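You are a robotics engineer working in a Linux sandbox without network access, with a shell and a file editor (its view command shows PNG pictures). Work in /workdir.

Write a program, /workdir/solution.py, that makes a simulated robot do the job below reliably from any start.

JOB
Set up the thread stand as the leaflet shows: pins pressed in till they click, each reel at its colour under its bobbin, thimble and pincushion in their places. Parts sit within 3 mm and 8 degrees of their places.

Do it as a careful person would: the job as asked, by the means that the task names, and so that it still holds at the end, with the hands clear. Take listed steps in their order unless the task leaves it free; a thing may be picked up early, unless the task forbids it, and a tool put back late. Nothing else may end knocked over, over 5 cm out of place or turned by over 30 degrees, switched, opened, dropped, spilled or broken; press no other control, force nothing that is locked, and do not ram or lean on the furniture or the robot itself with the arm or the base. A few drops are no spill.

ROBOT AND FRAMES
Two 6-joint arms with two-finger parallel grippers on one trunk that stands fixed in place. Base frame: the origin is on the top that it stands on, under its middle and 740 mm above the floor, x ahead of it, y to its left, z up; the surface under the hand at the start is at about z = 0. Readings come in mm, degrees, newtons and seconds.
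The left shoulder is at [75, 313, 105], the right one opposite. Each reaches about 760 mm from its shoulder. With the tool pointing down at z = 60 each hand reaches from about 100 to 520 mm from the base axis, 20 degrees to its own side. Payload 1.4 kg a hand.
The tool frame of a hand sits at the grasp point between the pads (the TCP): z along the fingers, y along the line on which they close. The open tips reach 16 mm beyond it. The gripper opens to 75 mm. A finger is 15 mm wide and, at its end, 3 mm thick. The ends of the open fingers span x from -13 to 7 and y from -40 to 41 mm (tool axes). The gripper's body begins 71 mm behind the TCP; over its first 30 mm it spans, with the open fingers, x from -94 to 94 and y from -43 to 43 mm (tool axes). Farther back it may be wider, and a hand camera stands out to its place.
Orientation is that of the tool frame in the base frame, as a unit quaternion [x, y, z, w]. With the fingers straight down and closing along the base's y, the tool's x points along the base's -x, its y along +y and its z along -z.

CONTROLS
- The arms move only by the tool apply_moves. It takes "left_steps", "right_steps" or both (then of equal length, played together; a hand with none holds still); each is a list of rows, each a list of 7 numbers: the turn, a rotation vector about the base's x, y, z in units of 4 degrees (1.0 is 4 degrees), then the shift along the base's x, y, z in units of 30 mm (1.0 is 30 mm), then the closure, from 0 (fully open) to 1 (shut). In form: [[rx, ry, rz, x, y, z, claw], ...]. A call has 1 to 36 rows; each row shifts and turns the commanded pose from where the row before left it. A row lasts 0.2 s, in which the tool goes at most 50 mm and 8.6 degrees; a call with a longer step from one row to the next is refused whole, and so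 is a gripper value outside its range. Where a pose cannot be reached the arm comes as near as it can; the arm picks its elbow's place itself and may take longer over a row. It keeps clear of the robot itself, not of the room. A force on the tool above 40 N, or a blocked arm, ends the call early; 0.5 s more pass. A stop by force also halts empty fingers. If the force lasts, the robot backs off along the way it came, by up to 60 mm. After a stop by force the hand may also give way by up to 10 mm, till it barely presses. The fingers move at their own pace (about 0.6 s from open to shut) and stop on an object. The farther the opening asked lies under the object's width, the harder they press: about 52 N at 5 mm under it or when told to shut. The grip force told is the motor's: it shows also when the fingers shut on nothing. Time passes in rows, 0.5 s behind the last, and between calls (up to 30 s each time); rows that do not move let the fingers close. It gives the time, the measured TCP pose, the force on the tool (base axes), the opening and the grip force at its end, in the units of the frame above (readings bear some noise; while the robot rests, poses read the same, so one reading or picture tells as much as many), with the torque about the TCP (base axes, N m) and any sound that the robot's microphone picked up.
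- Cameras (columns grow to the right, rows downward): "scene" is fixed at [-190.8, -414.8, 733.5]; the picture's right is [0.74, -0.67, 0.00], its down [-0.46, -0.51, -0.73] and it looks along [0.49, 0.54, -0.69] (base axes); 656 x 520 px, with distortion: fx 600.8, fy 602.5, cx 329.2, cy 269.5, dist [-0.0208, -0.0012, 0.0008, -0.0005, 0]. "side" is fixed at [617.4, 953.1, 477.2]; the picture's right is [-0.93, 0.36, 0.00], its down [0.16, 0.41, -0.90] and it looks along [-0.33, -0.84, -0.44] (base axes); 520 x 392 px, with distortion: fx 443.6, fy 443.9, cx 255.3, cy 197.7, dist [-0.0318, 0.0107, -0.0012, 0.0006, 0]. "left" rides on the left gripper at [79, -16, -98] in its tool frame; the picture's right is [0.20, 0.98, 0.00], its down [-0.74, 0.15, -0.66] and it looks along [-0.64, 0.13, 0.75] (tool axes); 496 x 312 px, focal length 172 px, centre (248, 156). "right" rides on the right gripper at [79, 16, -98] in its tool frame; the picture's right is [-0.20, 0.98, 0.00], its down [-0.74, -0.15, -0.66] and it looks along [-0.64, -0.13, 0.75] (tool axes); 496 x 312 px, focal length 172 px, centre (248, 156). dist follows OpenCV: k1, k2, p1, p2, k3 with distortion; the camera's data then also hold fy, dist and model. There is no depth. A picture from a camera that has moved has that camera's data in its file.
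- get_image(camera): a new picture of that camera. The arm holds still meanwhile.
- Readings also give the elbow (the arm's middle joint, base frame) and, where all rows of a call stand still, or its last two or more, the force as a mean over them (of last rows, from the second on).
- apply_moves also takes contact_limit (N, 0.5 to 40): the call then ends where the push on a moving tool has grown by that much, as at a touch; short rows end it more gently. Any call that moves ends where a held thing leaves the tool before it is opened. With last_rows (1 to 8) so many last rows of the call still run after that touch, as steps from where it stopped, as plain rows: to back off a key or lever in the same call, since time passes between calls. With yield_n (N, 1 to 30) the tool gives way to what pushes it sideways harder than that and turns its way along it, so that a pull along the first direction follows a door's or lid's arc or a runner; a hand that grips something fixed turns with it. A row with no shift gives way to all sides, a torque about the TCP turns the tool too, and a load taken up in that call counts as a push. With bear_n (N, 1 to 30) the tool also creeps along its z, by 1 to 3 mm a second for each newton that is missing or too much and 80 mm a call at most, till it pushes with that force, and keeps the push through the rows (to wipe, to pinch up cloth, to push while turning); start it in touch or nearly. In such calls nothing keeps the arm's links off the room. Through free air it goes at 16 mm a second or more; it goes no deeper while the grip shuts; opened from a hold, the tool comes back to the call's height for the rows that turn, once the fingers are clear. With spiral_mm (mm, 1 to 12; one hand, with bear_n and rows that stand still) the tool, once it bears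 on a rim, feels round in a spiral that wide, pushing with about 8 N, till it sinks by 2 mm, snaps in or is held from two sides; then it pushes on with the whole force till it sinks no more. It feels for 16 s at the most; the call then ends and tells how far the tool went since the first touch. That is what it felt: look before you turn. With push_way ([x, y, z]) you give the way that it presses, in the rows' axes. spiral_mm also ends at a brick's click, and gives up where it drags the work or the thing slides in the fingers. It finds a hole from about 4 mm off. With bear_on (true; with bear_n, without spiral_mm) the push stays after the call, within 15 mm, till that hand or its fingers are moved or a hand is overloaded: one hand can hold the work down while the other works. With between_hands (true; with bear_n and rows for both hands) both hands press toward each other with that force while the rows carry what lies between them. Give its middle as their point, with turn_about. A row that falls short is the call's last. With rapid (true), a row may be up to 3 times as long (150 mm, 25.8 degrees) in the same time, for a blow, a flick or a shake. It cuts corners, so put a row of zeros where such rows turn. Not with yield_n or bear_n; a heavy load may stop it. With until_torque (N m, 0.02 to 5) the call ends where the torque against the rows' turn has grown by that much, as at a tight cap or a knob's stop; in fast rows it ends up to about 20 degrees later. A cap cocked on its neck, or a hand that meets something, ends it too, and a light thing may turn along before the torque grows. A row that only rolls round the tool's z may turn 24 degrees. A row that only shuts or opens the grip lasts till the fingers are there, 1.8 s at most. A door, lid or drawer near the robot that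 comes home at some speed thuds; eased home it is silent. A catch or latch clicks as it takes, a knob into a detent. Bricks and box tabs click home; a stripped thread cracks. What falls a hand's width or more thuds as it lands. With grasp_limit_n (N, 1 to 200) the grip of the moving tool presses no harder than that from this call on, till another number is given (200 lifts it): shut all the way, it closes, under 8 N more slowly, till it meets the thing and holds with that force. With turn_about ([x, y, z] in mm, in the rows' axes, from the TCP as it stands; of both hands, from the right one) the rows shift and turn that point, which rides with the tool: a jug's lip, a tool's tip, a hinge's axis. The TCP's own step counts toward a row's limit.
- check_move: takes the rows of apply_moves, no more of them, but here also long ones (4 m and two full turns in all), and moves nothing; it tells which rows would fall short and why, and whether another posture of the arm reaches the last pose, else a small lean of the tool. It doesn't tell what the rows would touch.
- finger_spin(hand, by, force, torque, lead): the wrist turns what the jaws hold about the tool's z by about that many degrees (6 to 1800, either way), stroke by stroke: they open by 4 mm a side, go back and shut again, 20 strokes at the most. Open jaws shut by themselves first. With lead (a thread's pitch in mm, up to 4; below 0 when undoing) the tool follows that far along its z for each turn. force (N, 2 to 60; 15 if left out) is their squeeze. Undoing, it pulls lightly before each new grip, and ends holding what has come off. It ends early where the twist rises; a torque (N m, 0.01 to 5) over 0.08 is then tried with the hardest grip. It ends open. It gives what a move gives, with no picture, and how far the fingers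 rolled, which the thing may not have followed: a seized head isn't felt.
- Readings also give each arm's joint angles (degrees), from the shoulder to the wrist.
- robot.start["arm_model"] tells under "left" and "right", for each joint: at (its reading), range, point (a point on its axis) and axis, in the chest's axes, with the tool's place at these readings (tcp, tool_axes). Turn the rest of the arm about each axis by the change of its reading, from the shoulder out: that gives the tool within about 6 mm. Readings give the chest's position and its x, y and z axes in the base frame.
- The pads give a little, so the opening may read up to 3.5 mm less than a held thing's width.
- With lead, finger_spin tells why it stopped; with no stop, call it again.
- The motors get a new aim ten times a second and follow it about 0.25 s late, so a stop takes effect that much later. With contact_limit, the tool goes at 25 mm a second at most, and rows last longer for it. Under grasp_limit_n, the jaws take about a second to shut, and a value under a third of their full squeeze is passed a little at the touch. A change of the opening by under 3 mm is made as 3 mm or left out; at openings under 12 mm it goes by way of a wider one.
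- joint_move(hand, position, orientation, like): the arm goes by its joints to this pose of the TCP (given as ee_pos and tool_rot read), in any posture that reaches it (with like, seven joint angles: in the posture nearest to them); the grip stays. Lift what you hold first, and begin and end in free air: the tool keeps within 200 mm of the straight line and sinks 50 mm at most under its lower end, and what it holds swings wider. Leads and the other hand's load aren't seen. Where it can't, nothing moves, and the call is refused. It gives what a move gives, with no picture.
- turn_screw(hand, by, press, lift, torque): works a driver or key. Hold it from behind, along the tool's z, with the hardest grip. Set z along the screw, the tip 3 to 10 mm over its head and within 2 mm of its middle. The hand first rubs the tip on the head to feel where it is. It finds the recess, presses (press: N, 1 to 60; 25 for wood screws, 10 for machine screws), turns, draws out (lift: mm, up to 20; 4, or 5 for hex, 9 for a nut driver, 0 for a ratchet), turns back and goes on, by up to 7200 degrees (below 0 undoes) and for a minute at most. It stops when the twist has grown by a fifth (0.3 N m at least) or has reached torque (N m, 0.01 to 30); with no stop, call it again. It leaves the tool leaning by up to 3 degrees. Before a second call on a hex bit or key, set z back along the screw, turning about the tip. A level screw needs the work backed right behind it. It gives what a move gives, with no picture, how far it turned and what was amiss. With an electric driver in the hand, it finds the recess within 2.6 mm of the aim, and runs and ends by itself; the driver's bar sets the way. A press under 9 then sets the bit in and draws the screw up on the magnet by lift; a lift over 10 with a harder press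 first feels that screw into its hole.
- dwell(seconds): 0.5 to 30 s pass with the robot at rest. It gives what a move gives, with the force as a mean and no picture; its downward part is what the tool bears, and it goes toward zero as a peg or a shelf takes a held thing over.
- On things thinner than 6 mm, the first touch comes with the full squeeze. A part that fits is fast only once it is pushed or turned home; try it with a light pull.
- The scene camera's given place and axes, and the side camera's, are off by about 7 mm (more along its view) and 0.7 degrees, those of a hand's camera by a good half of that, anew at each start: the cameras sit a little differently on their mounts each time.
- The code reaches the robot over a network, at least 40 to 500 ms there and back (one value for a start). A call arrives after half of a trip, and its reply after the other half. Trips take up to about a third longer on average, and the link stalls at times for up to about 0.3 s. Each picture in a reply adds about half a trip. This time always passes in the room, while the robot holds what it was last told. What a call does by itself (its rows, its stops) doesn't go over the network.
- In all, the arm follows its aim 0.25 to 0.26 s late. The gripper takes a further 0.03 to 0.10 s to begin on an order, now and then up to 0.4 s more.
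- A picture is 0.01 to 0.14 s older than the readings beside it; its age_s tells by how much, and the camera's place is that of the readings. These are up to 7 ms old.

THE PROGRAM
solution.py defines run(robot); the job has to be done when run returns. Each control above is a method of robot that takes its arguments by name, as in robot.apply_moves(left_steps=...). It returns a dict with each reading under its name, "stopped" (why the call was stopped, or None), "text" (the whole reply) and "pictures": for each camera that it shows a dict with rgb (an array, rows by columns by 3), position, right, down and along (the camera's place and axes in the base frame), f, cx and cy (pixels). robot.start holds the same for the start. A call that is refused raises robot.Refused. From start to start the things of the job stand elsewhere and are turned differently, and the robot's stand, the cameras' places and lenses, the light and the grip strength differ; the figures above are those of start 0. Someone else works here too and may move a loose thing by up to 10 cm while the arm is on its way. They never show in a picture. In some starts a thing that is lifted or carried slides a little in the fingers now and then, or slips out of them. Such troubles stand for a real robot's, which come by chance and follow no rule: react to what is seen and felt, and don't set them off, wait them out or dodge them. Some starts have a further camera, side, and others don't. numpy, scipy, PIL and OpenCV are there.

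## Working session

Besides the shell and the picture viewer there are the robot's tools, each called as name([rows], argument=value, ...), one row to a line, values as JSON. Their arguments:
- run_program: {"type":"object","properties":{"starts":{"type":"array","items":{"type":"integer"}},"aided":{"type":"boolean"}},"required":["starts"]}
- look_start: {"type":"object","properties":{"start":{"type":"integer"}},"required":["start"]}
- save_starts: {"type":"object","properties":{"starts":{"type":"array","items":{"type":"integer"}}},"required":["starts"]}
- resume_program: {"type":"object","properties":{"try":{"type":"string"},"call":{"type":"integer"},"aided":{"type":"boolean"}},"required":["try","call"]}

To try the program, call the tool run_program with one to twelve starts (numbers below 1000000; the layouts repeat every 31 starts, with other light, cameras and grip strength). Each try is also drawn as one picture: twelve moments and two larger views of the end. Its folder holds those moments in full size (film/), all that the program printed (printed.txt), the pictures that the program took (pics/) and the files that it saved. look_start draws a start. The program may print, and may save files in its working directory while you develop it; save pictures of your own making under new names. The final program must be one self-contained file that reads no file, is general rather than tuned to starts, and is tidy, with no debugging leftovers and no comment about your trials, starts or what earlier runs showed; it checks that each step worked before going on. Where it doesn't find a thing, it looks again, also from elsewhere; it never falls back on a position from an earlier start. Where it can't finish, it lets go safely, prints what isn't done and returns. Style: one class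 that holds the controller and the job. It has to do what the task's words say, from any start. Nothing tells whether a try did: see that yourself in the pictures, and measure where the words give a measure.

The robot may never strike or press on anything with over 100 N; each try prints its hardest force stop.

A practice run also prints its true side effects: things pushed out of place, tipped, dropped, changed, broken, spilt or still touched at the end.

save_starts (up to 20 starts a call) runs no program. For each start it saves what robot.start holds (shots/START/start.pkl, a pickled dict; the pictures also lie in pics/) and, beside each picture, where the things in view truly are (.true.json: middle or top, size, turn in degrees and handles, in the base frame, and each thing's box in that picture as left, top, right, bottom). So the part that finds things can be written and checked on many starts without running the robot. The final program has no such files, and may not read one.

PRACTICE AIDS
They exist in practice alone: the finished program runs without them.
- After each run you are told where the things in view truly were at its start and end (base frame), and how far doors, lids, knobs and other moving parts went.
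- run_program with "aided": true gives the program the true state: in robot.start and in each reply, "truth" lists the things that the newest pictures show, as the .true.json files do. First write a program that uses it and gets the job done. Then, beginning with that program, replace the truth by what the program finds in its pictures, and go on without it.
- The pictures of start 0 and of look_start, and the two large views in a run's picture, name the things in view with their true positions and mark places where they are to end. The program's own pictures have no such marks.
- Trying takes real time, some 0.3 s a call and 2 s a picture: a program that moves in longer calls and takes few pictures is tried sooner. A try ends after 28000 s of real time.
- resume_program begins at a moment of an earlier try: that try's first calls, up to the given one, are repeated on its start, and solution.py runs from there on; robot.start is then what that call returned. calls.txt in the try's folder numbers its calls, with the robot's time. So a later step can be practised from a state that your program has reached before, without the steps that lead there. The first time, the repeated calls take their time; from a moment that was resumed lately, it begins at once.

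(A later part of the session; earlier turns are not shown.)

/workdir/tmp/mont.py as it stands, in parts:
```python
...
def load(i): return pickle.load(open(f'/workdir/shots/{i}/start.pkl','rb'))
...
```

View /workdir/tmp/a.png

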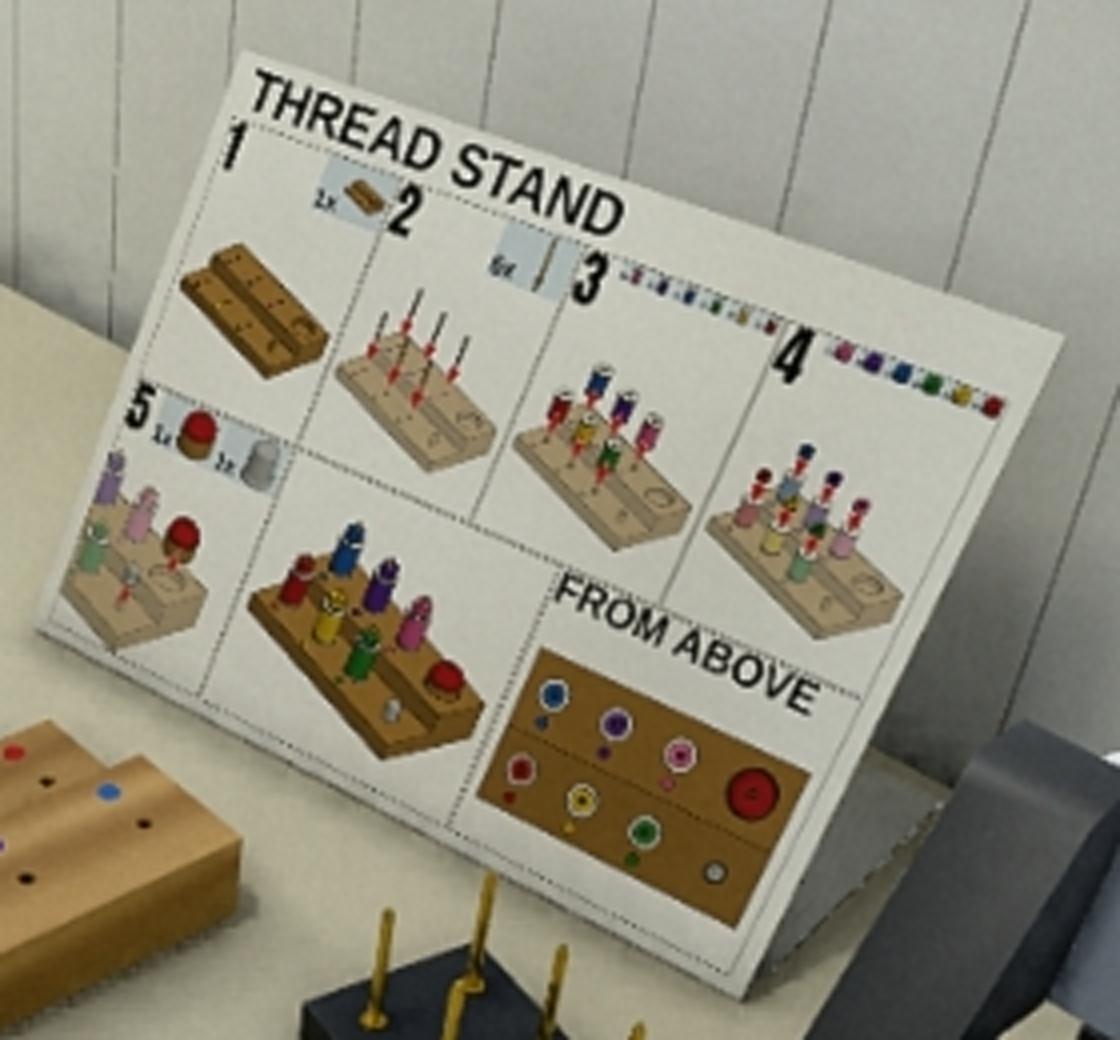

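View /workdir/tmp/b.png

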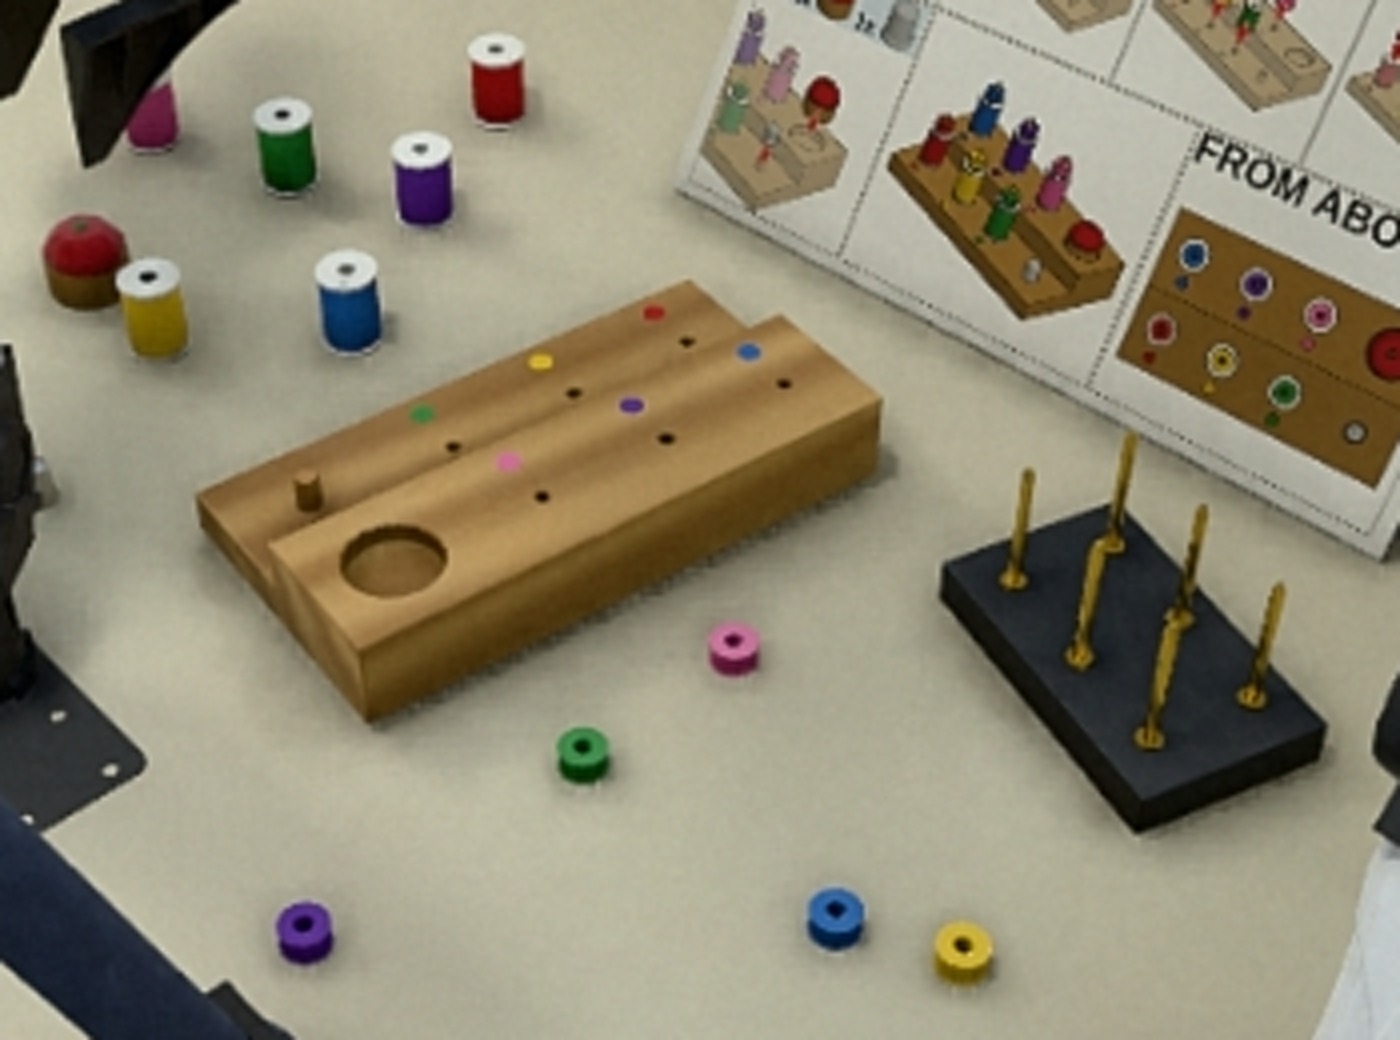

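View /workdir/tmp/m0.png

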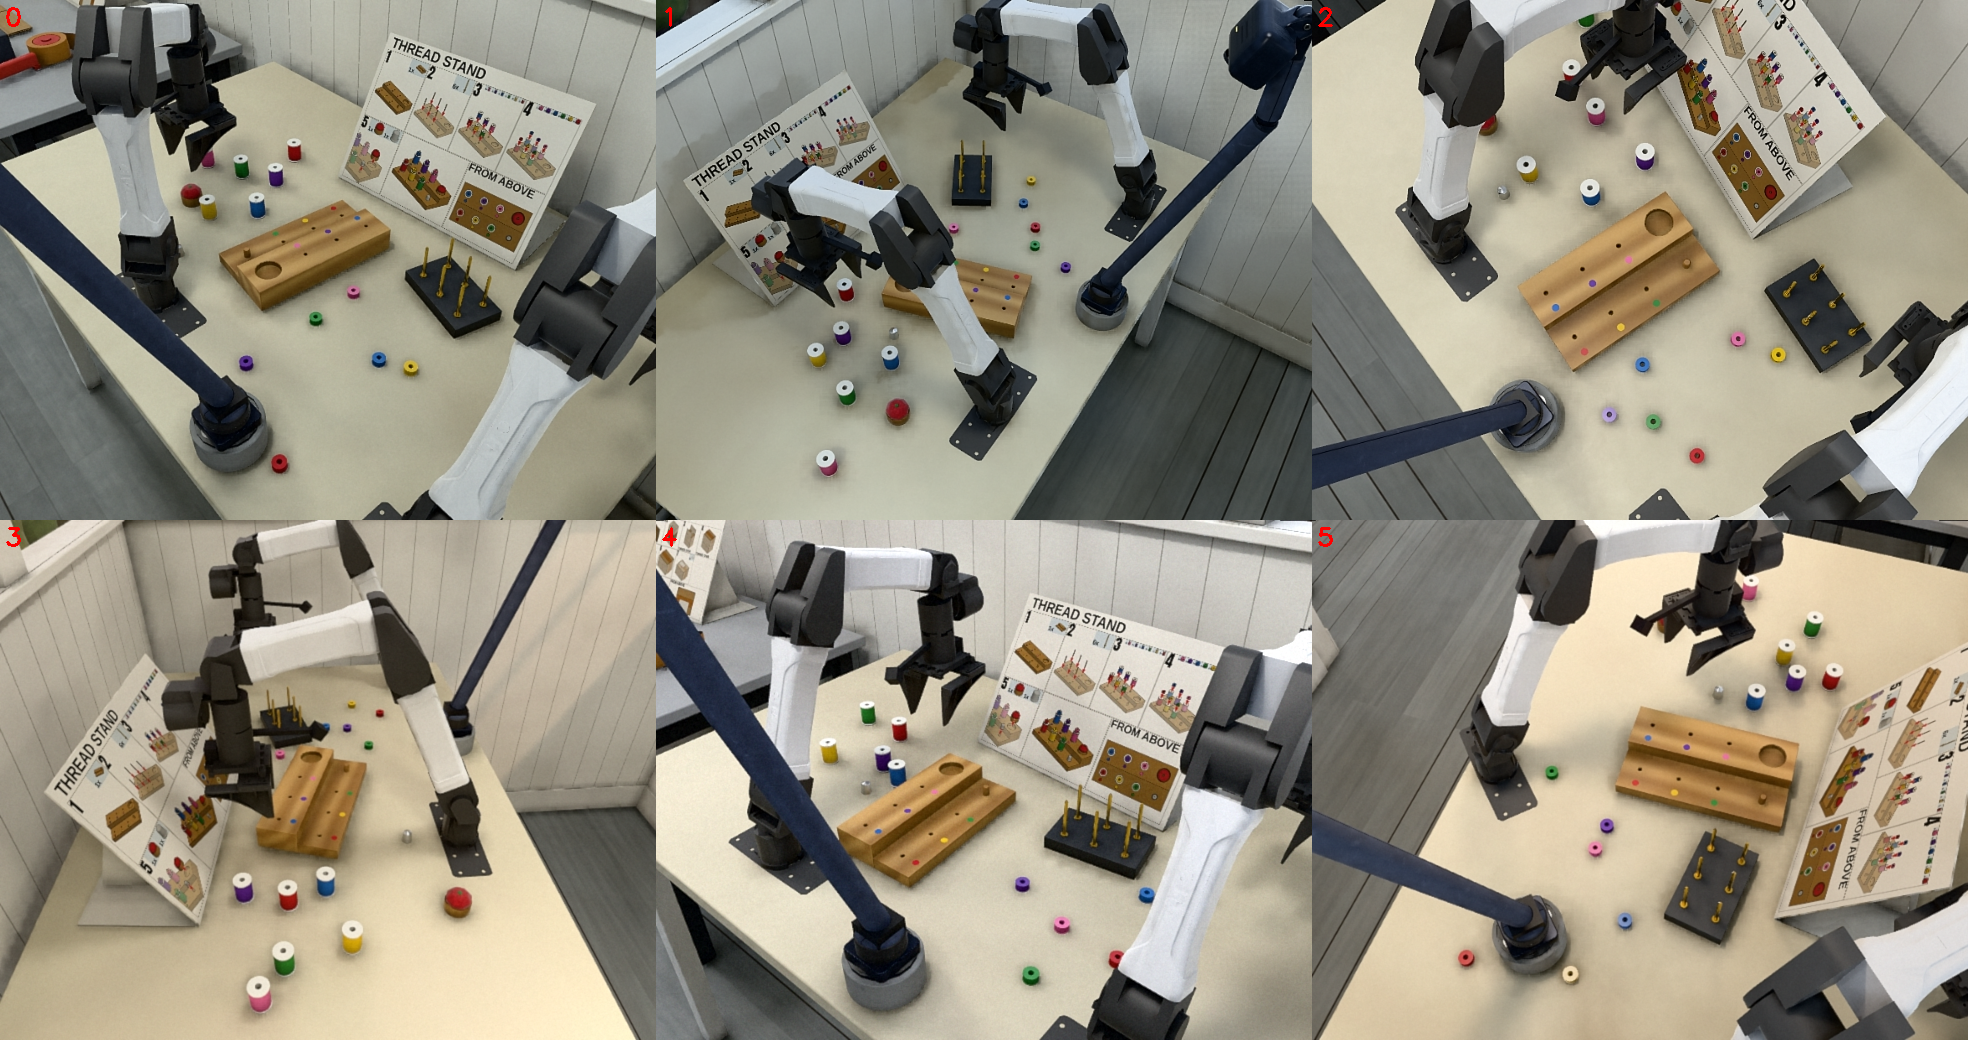

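View /workdir/tmp/m6.png

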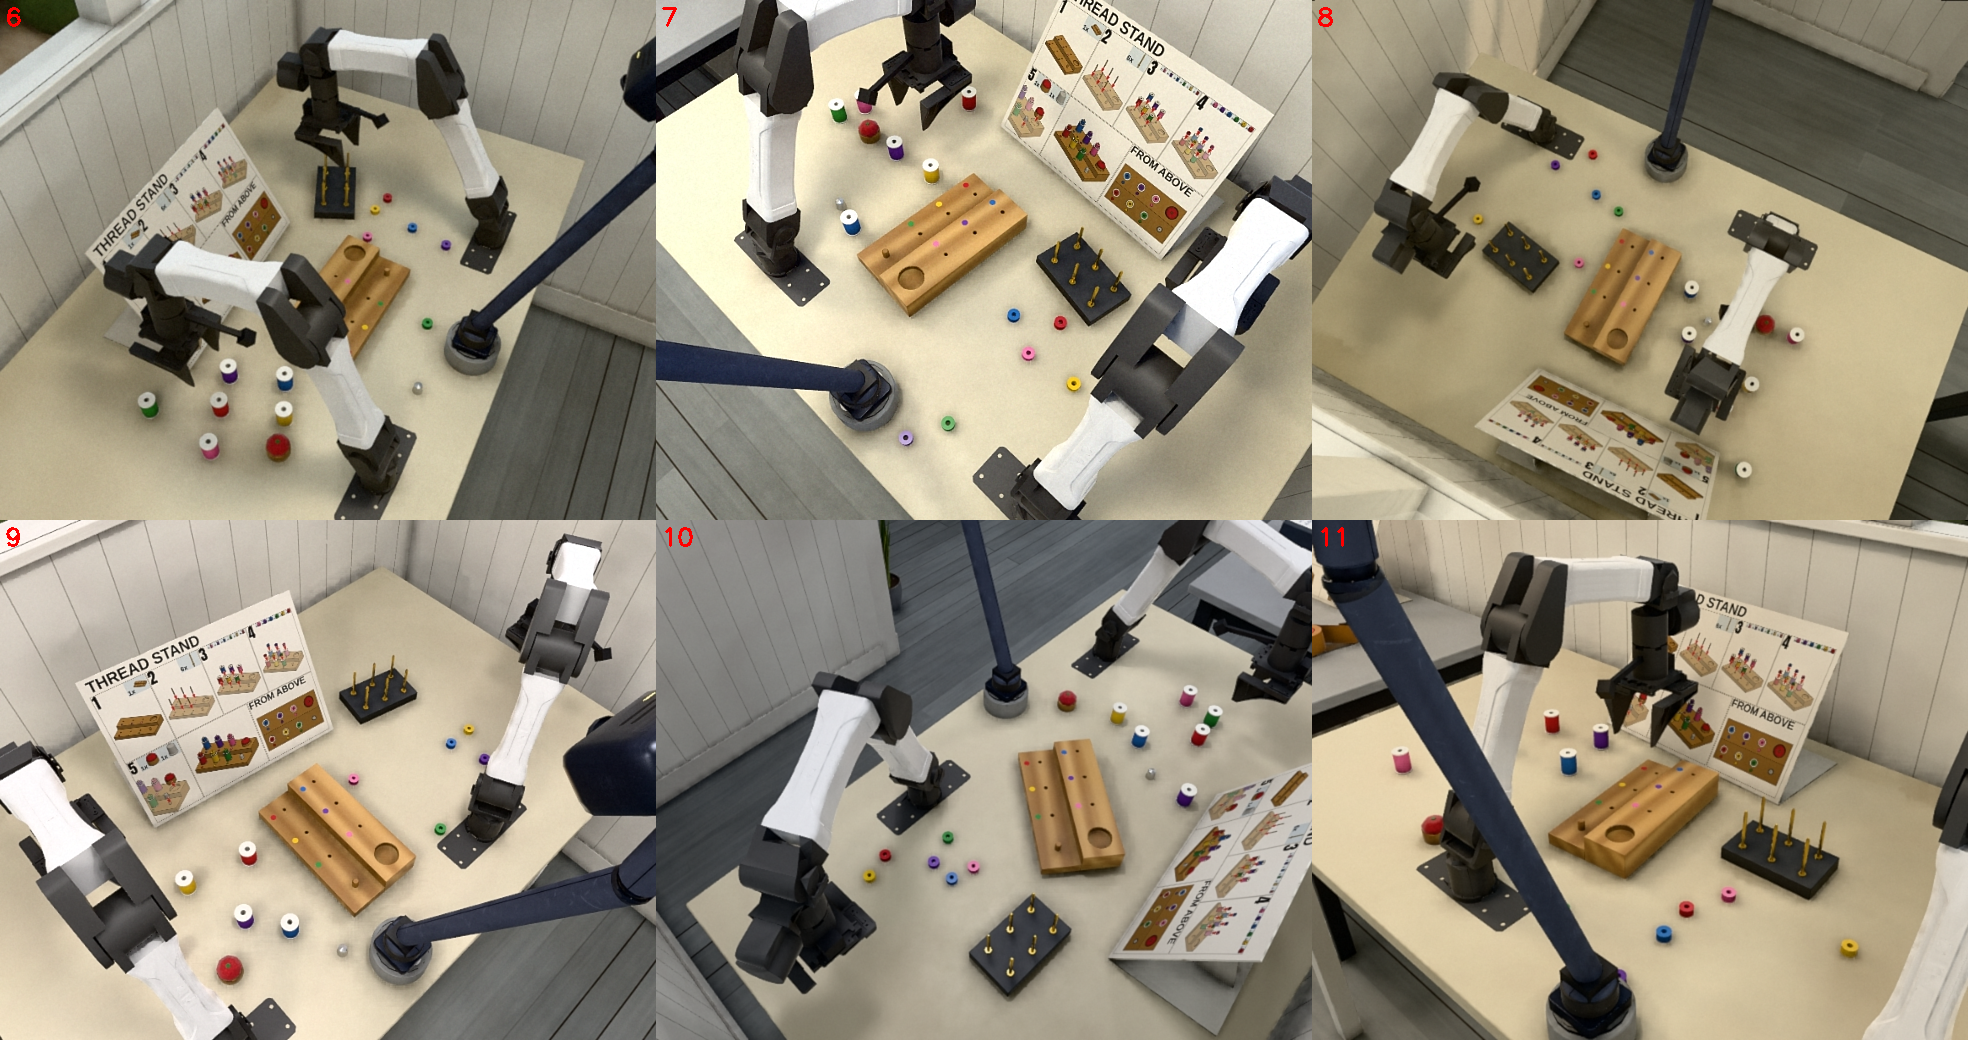

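View /workdir/tmp/m12.png

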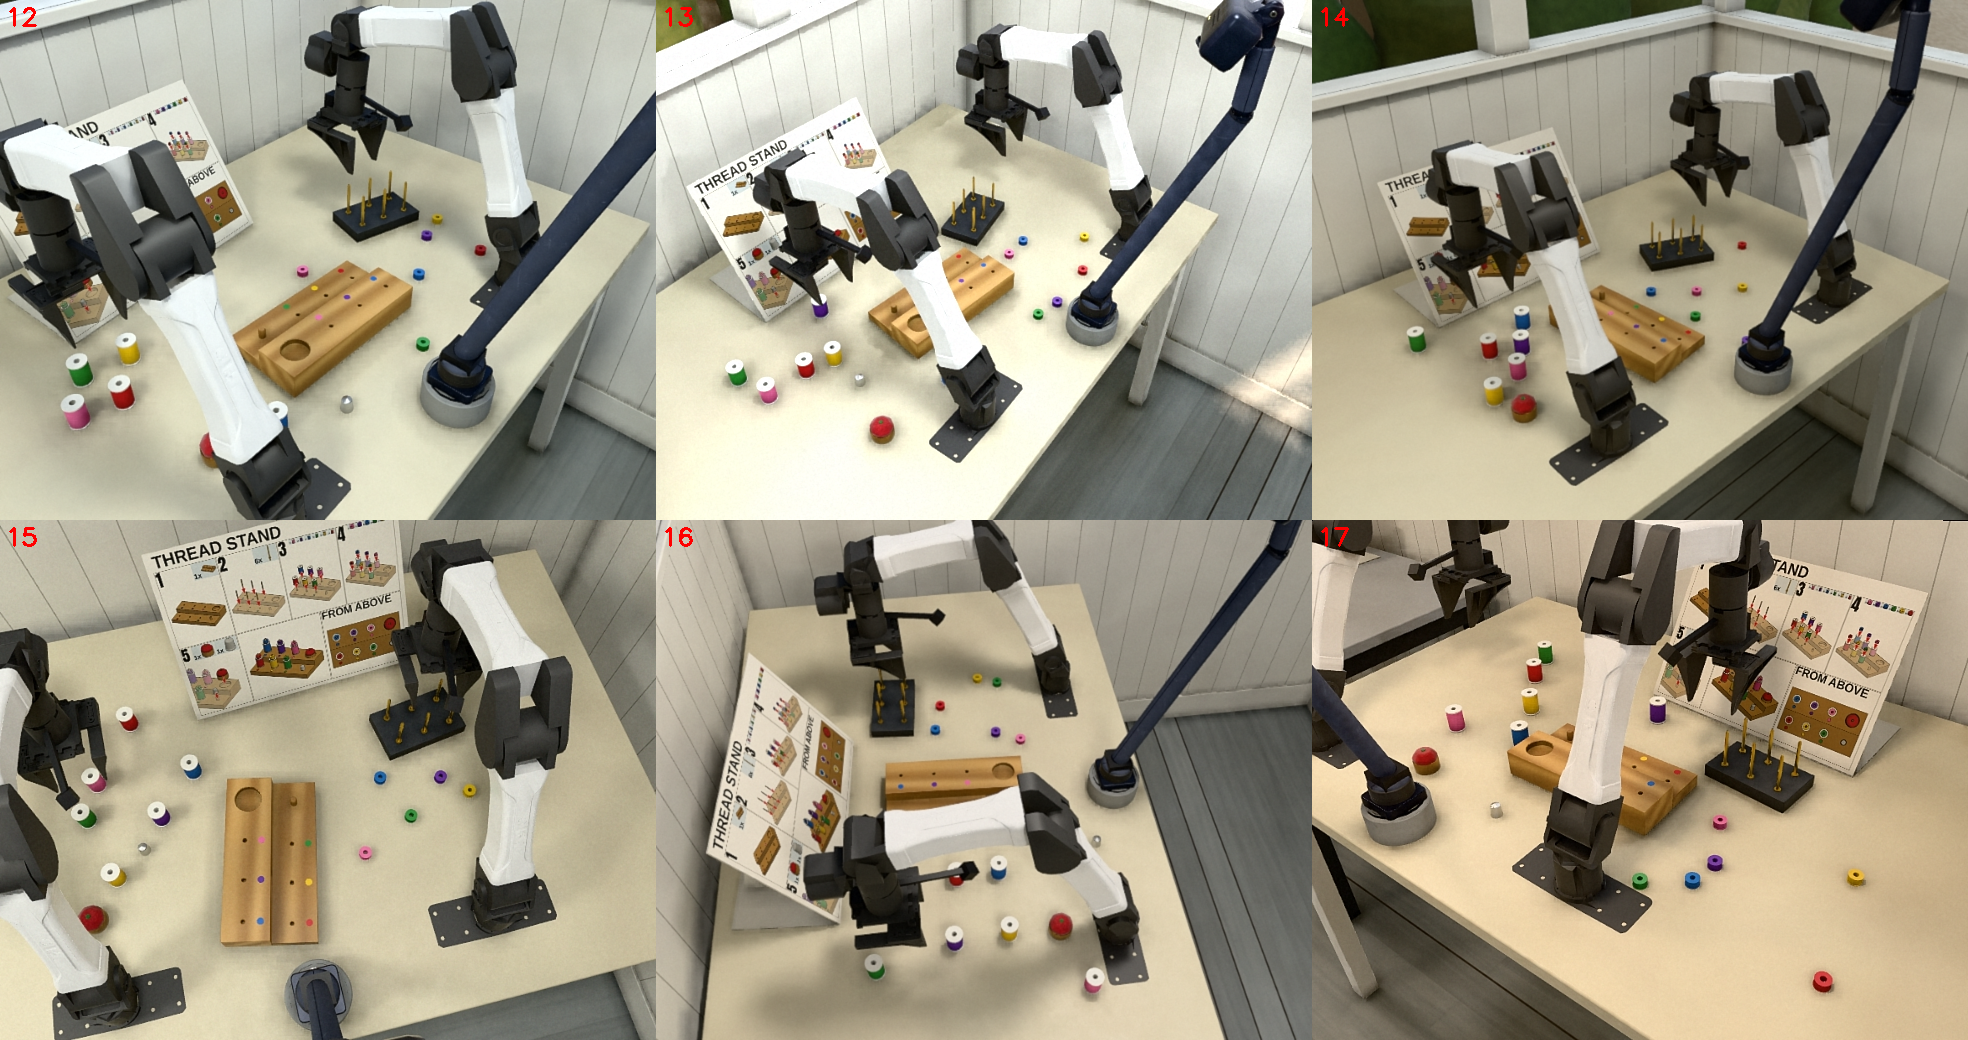

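```bash
cd /workdir; cat > tmp/tr.py <<'E'
import json,glob,pickle,numpy as np
def truth(i):
    d={}
    for f in glob.glob(f'/workdir/shots/{i}/pics/*.true.json'):
        for t in json.load(open(f))['things']:
            d[(t['name'],tuple(t['centre']))]=t
    return list(d.values())
if __name__=='__main__':
  names={}
  for i in range(40):
    T=truth(i)
    s=pickle.load(open(f'/workdir/shots/{i}/start.pkl','rb'))
    st=[t for t in T if t['name']=='thread stand'][0]
    pins=[t['centre'][:2] for t in T if 'pin' in t['name'].split()]
    print(i,len(T),st['centre'],st['yaw'],st['size'],pins,list(s['pictures'])[3:],s['pictures']['scene']['position'])
    for t in T: names.setdefault(t['name'],[]).append(t['centre']+t['size'])
  for n,v in names.items():
    v=np.array(v);print(n,len(v),v.min(0),v.max(0))
E
python3 tmp/tr.py
```

```text
0 16 [313.0, 216.0, 24.0] 174.0 [270.0, 147.0, 48.0] [[415.0, 26.0]] ['side'] [-190.8 -414.8  733.5]
1 16 [260.0, 124.0, 24.0] 17.0 [270.0, 147.0, 48.0] [[371.0, -135.0]] ['side'] [-234.3  803.7 1117.8]
2 16 [233.0, 72.0, 24.0] -4.0 [270.0, 147.0, 48.0] [[416.0, -103.0]] ['side'] [  76.5 -176.2 1051.2]
3 16 [315.0, 194.0, 24.0] -108.0 [270.0, 147.0, 48.0] [[341.0, -58.0]] ['side'] [331.4 982.2 656.7]
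4 16 [264.0, 170.0, 24.0] 2.0 [270.0, 147.0, 48.0] [[355.0, -27.0]] ['side'] [-326.3 -449.7  648.6]
5 16 [364.0, 127.0, 24.0] -43.0 [270.0, 147.0, 48.0] [[296.0, 0.0]] ['side'] [  -1.5 -333.1  928.6]
6 16 [256.0, 7.0, 24.0] -93.0 [270.0, 147.0, 48.0] [[373.0, -233.0]] ['side'] [ -79.   768.  1109.6]
7 16 [282.0, 113.0, 24.0] 175.0 [270.0, 147.0, 48.0] [[384.0, -60.0]] ['side'] [ -60.  -287.8  887.7]
8 16 [332.0, 60.0, 24.0] -1.0 [270.0, 147.0, 48.0] [[342.0, -132.0]] ['side'] [ 635.4  256.6 1400.8]
9 16 [229.0, -66.0, 24.0] 179.0 [270.0, 147.0, 48.0] [[415.0, -332.0]] ['side'] [-129.5  285.8  938.4]
10 16 [282.0, -131.0, 24.0] -39.0 [270.0, 147.0, 48.0] [[378.0, -344.0]] ['side'] [ 584.5 -669.1  891.2]
11 16 [340.0, 235.0, 24.0] -174.0 [270.0, 147.0, 48.0] [[370.0, 51.0]] ['side'] [-346.6 -373.   655.4]
12 16 [241.0, 7.0, 24.0] 86.0 [270.0, 147.0, 48.0] [[355.0, -241.0]] ['side'] [-237.3  557.8  698.6]
13 16 [276.0, 126.0, 24.0] 82.0 [270.0, 147.0, 48.0] [[348.0, -77.0]] ['side'] [-352.5  887.8 1047.4]
14 16 [256.0, 100.0, 24.0] 7.0 [270.0, 147.0, 48.0] [[400.0, -123.0]] ['side'] [-566.1  788.3  815. ]
15 16 [224.0, 28.0, 24.0] -12.0 [270.0, 147.0, 48.0] [[384.0, -234.0]] ['side'] [-92.2   3.1 986.9]
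16 16 [315.0, -5.0, 24.0] 177.0 [270.0, 147.0, 48.0] [[404.0, -214.0]] ['side'] [ 349.9  793.  1141.6]
17 16 [258.0, -180.0, 24.0] 91.0 [270.0, 147.0, 48.0] [[384.0, -333.0]] ['side'] [-374.5 -735.3  649.3]
18 16 [253.0, 186.0, 24.0] -3.0 [270.0, 147.0, 48.0] [[346.0, 8.0]] ['side'] [-323.2  537.4  860.3]
19 16 [280.0, 208.0, 24.0] 154.0 [270.0, 147.0, 48.0] [[390.0, -31.0]] ['side'] [-291.4 -386.8  804.9]
20 16 [268.0, 199.0, 24.0] 174.0 [270.0, 147.0, 48.0] [[365.0, 24.0], [361.0, -26.0]] ['side'] [342.9 962.9 765.4]
21 16 [243.0, 172.0, 24.0] 104.0 [270.0, 147.0, 48.0] [[321.0, -30.0]] ['side'] [-276.3  608.6  850.9]
22 16 [287.0, 234.0, 24.0] -31.0 [270.0, 147.0, 48.0] [[331.0, 27.0]] ['side'] [-308.1 -453.1  625.9]
23 16 [281.0, -156.0, 24.0] -176.0 [270.0, 147.0, 48.0] [[336.0, -442.0]] ['side'] [-289.1  259.1  814.8]
24 16 [283.0, 235.0, 24.0] -91.0 [270.0, 147.0, 48.0] [[379.0, 57.0]] ['side'] [-344.4 -313.4  760.2]
25 16 [312.0, 190.0, 24.0] 150.0 [270.0, 147.0, 48.0] [[384.0, -54.0]] ['side'] [ -17.5 -305.3  943.5]
26 16 [294.0, -196.0, 24.0] 175.0 [270.0, 147.0, 48.0] [[345.0, -333.0]] ['side'] [ -24.1 -822.5 1216.6]
27 16 [331.0, 214.0, 24.0] -150.0 [270.0, 147.0, 48.0] [[410.0, 23.0]] ['side'] [ -74.2 -307.   967.9]
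28 16 [276.0, 178.0, 24.0] -81.0 [270.0, 147.0, 48.0] [[347.0, -114.0]] ['side'] [-258.1 -462.9  694.7]
29 16 [322.0, -169.0, 24.0] 29.0 [270.0, 147.0, 48.0] [[513.0, -204.0]] ['side'] [ 986.9 -395.1  768.2]
30 16 [351.0, 81.0, 24.0] -68.0 [270.0, 147.0, 48.0] [[353.0, -142.0]] ['side'] [-161.4  535.5  827.7]
31 16 [313.0, 216.0, 24.0] 174.0 [270.0, 147.0, 48.0] [[415.0, 26.0]] ['side'] [ 101.3 -405.4  892.7]
32 16 [260.0, 124.0, 24.0] 17.0 [270.0, 147.0, 48.0] [[371.0, -135.0]] ['side'] [-196.4  783.  1151.9]
33 16 [233.0, 72.0, 24.0] -4.0 [270.0, 147.0, 48.0] [[416.0, -103.0]] ['side'] [-103.2  720.3  779.4]
34 16 [315.0, 194.0, 24.0] -108.0 [270.0, 147.0, 48.0] [[341.0, -58.0]] ['side'] [-326.8 -426.2  686.5]
35 16 [264.0, 170.0, 24.0] 2.0 [270.0, 147.0, 48.0] [[355.0, -27.0]] ['side'] [-275.9 -318.6  819.7]
36 16 [364.0, 127.0, 24.0] -43.0 [270.0, 147.0, 48.0] [[296.0, 0.0]] ['side'] [-455.4  252.5  684.3]
37 16 [256.0, 7.0, 24.0] -93.0 [270.0, 147.0, 48.0] [[373.0, -233.0]] ['side'] [-318.4  537.5  615.9]
38 16 [282.0, 113.0, 24.0] 175.0 [270.0, 147.0, 48.0] [[384.0, -60.0]] ['side'] [-240.9 -327.1  737.8]
39 16 [332.0, 60.0, 24.0] -1.0 [270.0, 147.0, 48.0] [[342.0, -132.0]] ['side'] [-156.9  638.5  742.9]
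thread stand 40 [ 224. -196.   24.  270.  147.   48.] [364. 235.  24. 270. 147.  48.]
red cotton reel 40 [282. -14.  21.  30.  29.  42.] [662. 572.  21.  30.  29.  42.]
red wound bobbin 39 [ -94. -631.    6.   21.   20.   12.] [464.  40.   6.  21.  20.  12.]
yellow cotton reel 40 [158.  32.  21.  30.  29.  42.] [619. 567.  21.  30.  29.  42.]
yellow wound bobbin 40 [  28. -598.    6.   21.   20.   12.] [681. -73.   6.  21.  20.  12.]
green cotton reel 40 [159. 179.  21.  30.  29.  42.] [706. 686.  21.  30.  29.  42.]
green wound bobbin 40 [ -16. -394.    6.   21.   20.   12.] [371. 245.   6.  21.  20.  12.]
blue cotton reel 40 [146. -71.  21.  30.  29.  42.] [513. 460.  21.  30.  29.  42.]
blue wound bobbin 40 [ 119. -459.    6.   21.   20.   12.] [499.  86.   6.  21.  20.  12.]
purple cotton reel 40 [ 218. -148.   21.   30.   29.   42.] [601. 480.  21.  30.  29.  42.]
purple wound bobbin 40 [   1. -571.    6.   21.   20.   12.] [306. 124.   6.  21.  20.  12.]
pink cotton reel 40 [125.  84.  21.  30.  29.  42.] [650. 668.  21.  30.  29.  42.]
pink wound bobbin 40 [ 141. -391.    6.   21.   20.   12.] [398. 116.   6.  21.  20.  12.]
steel thimble 40 [  58. -113.   11.   19.   19.   22.] [468. 488.  11.  19.  19.  22.]
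red pincushion 40 [  59. -152.   19.   42.   42.   37.] [467. 538.  19.  42.  42.  37.]
brass reel pin 41 [ 296. -442.   48.   11.   11.   79.] [513.  57.  48.  11.  11.  79.]
```

```bash
cd /workdir; cat > tmp/map.py <<'E'
import sys; sys.path.insert(0,'/workdir/tmp')
from tr import *
import cv2
def proj(p,P):
    d=P-p['position']; z=d@p['along']; x=d@p['right']/z; y=d@p['down']/z
    k=p.get('dist',np.zeros(5)); r2=x*x+y*y; s=1+k[0]*r2+k[1]*r2*r2
    return np.stack([p['f']*x*s+p['cx'],p.get('fy',p['f'])*y*s+p['cy']],-1)
S=4.5
def px(x,y): return (int((800-y)/S),int((850-x)/S))
tiles=[]
col=dict(red=(255,0,0),yellow=(200,200,0),green=(0,160,0),blue=(0,80,255),purple=(130,0,200),pink=(255,100,200),steel=(60,60,60),brass=(255,140,0))
for i in range(31):
    s=pickle.load(open(f'/workdir/shots/{i}/start.pkl','rb'))
    W,H=int(1550/S),int(1050/S)
    v,u=np.mgrid[:H,:W]
    P=np.stack([850-v*S,800-u*S,0*u],-1)
    p=s['pictures']['scene']
    uv=proj(p,P).astype(np.float32)
    im=cv2.remap(p['rgb'],uv[...,0],uv[...,1],1)
    im=(im*0.5+127).astype(np.uint8)
    for y in (300,-300):
        cv2.circle(im,px(60,y),int(465/S),(0,0,0),1); cv2.circle(im,px(60,y),int(45/S),(0,0,0),-1)
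    cv2.circle(im,px(0,0),int(50/S),(0,0,100),2)
    for t in truth(i):
        c=t['centre']
        if t['name']=='thread stand':
            a=np.radians(t['yaw']);R=np.array([[np.cos(a),-np.sin(a)],[np.sin(a),np.cos(a)]])
            q=np.array([px(*(R@[sx*135,sy*73]+c[:2])) for sx,sy in [(1,1),(1,-1),(-1,-1),(-1,1)]])
            cv2.polylines(im,[q],True,(120,60,0),1)
        else: cv2.circle(im,px(*c[:2]),max(2,int(t['size'][0]/2/S+.5)),col[t['name'].split()[0]],-1)
    cv2.putText(im,str(i),(3,18),0,0.6,(255,0,0),2)
    tiles.append(im)
tiles.append(tiles[0]*0)
for b in (0,16):
    cv2.imwrite(f'/workdir/tmp/map{b}.png',np.vstack([np.hstack(tiles[b+4*r:b+4*r+4]) for r in range(4)])[...,::-1])
for i in range(31):
    o=[]
    for t in truth(i):
        c=np.array(t['centre'][:2]); dl=np.linalg.norm(c-[60,300]); dr=np.linalg.norm(c-[60,-300])
        if t['name']=='thread stand': st=(int(dl),int(dr))
        elif min(dl,dr)>450 or min(dl,dr)<140 or np.linalg.norm(c)<130: o.append((t['name'].split()[0]+t['name'].split()[-1][:4],c.astype(int).tolist(),int(min(dl,dr))))
    print(i,st,o)
E
python3 tmp/map.py
```

```text
0 (266, 574) [('redreel', [500, 475], 473), ('redbobb', [24, -76], 226), ('purplebobb', [88, 87], 214), ('steelthim', [145, 373], 112)]
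1 (266, 468) [('purplebobb', [110, -55], 250)]
2 (286, 410) [('greenreel', [486, 486], 464), ('purplebobb', [96, -74], 228), ('steelthim', [181, 310], 121)]
3 (276, 555) [('pinkreel', [409, 603], 462), ('steelthim', [156, 303], 96)]
4 (241, 512) []
5 (349, 524) [('redreel', [662, 195], 611), ('redbobb', [-94, 15], 323), ('yellowreel', [619, 282], 559), ('yellowbobb', [28, -73], 229), ('greenreel', [706, 316], 646), ('greenbobb', [136, 245], 93), ('bluereel', [513, 217], 460), ('purplereel', [601, 221], 546), ('pinkreel', [650, 454], 609)]
6 (352, 364) [('greenbobb', [97, -23], 279), ('purplebobb', [136, -233], 101)]
7 (290, 468) [('redreel', [555, 311], 495), ('bluereel', [191, 256], 138), ('purplebobb', [1, -90], 218)]
8 (362, 451) [('redbobb', [60, -162], 138), ('greenreel', [547, 443], 507), ('purplebobb', [123, -228], 95)]
9 (403, 288) [('redbobb', [111, -419], 129), ('greenbobb', [111, -232], 85), ('steelthim', [68, 66], 234), ('redpinc', [166, 224], 130)]
10 (484, 279) [('greenbobb', [166, -337], 112), ('purplereel', [438, 46], 455)]
11 (287, 603) [('redreel', [450, 562], 469), ('purplebobb', [71, 26], 274)]
12 (344, 356) [('redbobb', [147, -335], 93), ('greenbobb', [94, -59], 243), ('redpinc', [191, 280], 132)]
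13 (277, 477) [('yellowbobb', [144, -224], 113), ('greenbobb', [101, 38], 265), ('bluereel', [146, 271], 90), ('purplebobb', [87, -14], 287)]
14 (280, 445) [('purplebobb', [80, -52], 248), ('steelthim', [144, 271], 88)]
15 (317, 366) [('redreel', [542, 229], 487), ('redbobb', [154, -328], 98), ('redpinc', [195, 323], 136)]
16 (397, 389) [('greenbobb', [190, -318], 131), ('pinkreel', [125, 395], 115), ('redpinc', [160, 289], 100)]
17 (519, 231) [('greenreel', [513, 179], 468), ('greenbobb', [108, -365], 80)]
18 (224, 522) [('greenbobb', [103, -16], 287), ('bluereel', [152, 402], 137), ('steelthim', [167, 332], 111)]
19 (238, 553) [('greenreel', [467, 612], 512), ('greenbobb', [80, 71], 229)]
20 (231, 540) [('greenreel', [417, 596], 463), ('greenbobb', [-16, 72], 240), ('steelthim', [121, 365], 89)]
21 (223, 506) [('steelthim', [137, 353], 93)]
22 (236, 580) [('redbobb', [144, -198], 132), ('purplebobb', [84, -41], 260)]
23 (506, 263) [('redreel', [420, -14], 459), ('purplebobb', [133, -398], 122)]
24 (232, 579) [('redreel', [536, 498], 515), ('greenreel', [356, 686], 486), ('purplebobb', [114, -41], 264)]
25 (274, 551) [('steelthim', [127, 255], 80)]
26 (548, 256) [('redreel', [464, 44], 478), ('redpinc', [104, 4], 299)]
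27 (284, 581) [('redreel', [484, 572], 503), ('greenreel', [472, 650], 540), ('purplebobb', [62, 54], 246), ('steelthim', [141, 392], 122)]
28 (248, 524) [('redbobb', [61, -88], 212), ('steelthim', [148, 239], 107)]
29 (537, 292) [('redbobb', [464, -566], 483), ('yellowbobb', [681, -364], 624), ('greenreel', [159, 258], 107), ('steelthim', [95, -17], 285), ('brasspin', [513, -204], 463)]
30 (364, 479) [('redpinc', [157, 267], 102)]
```

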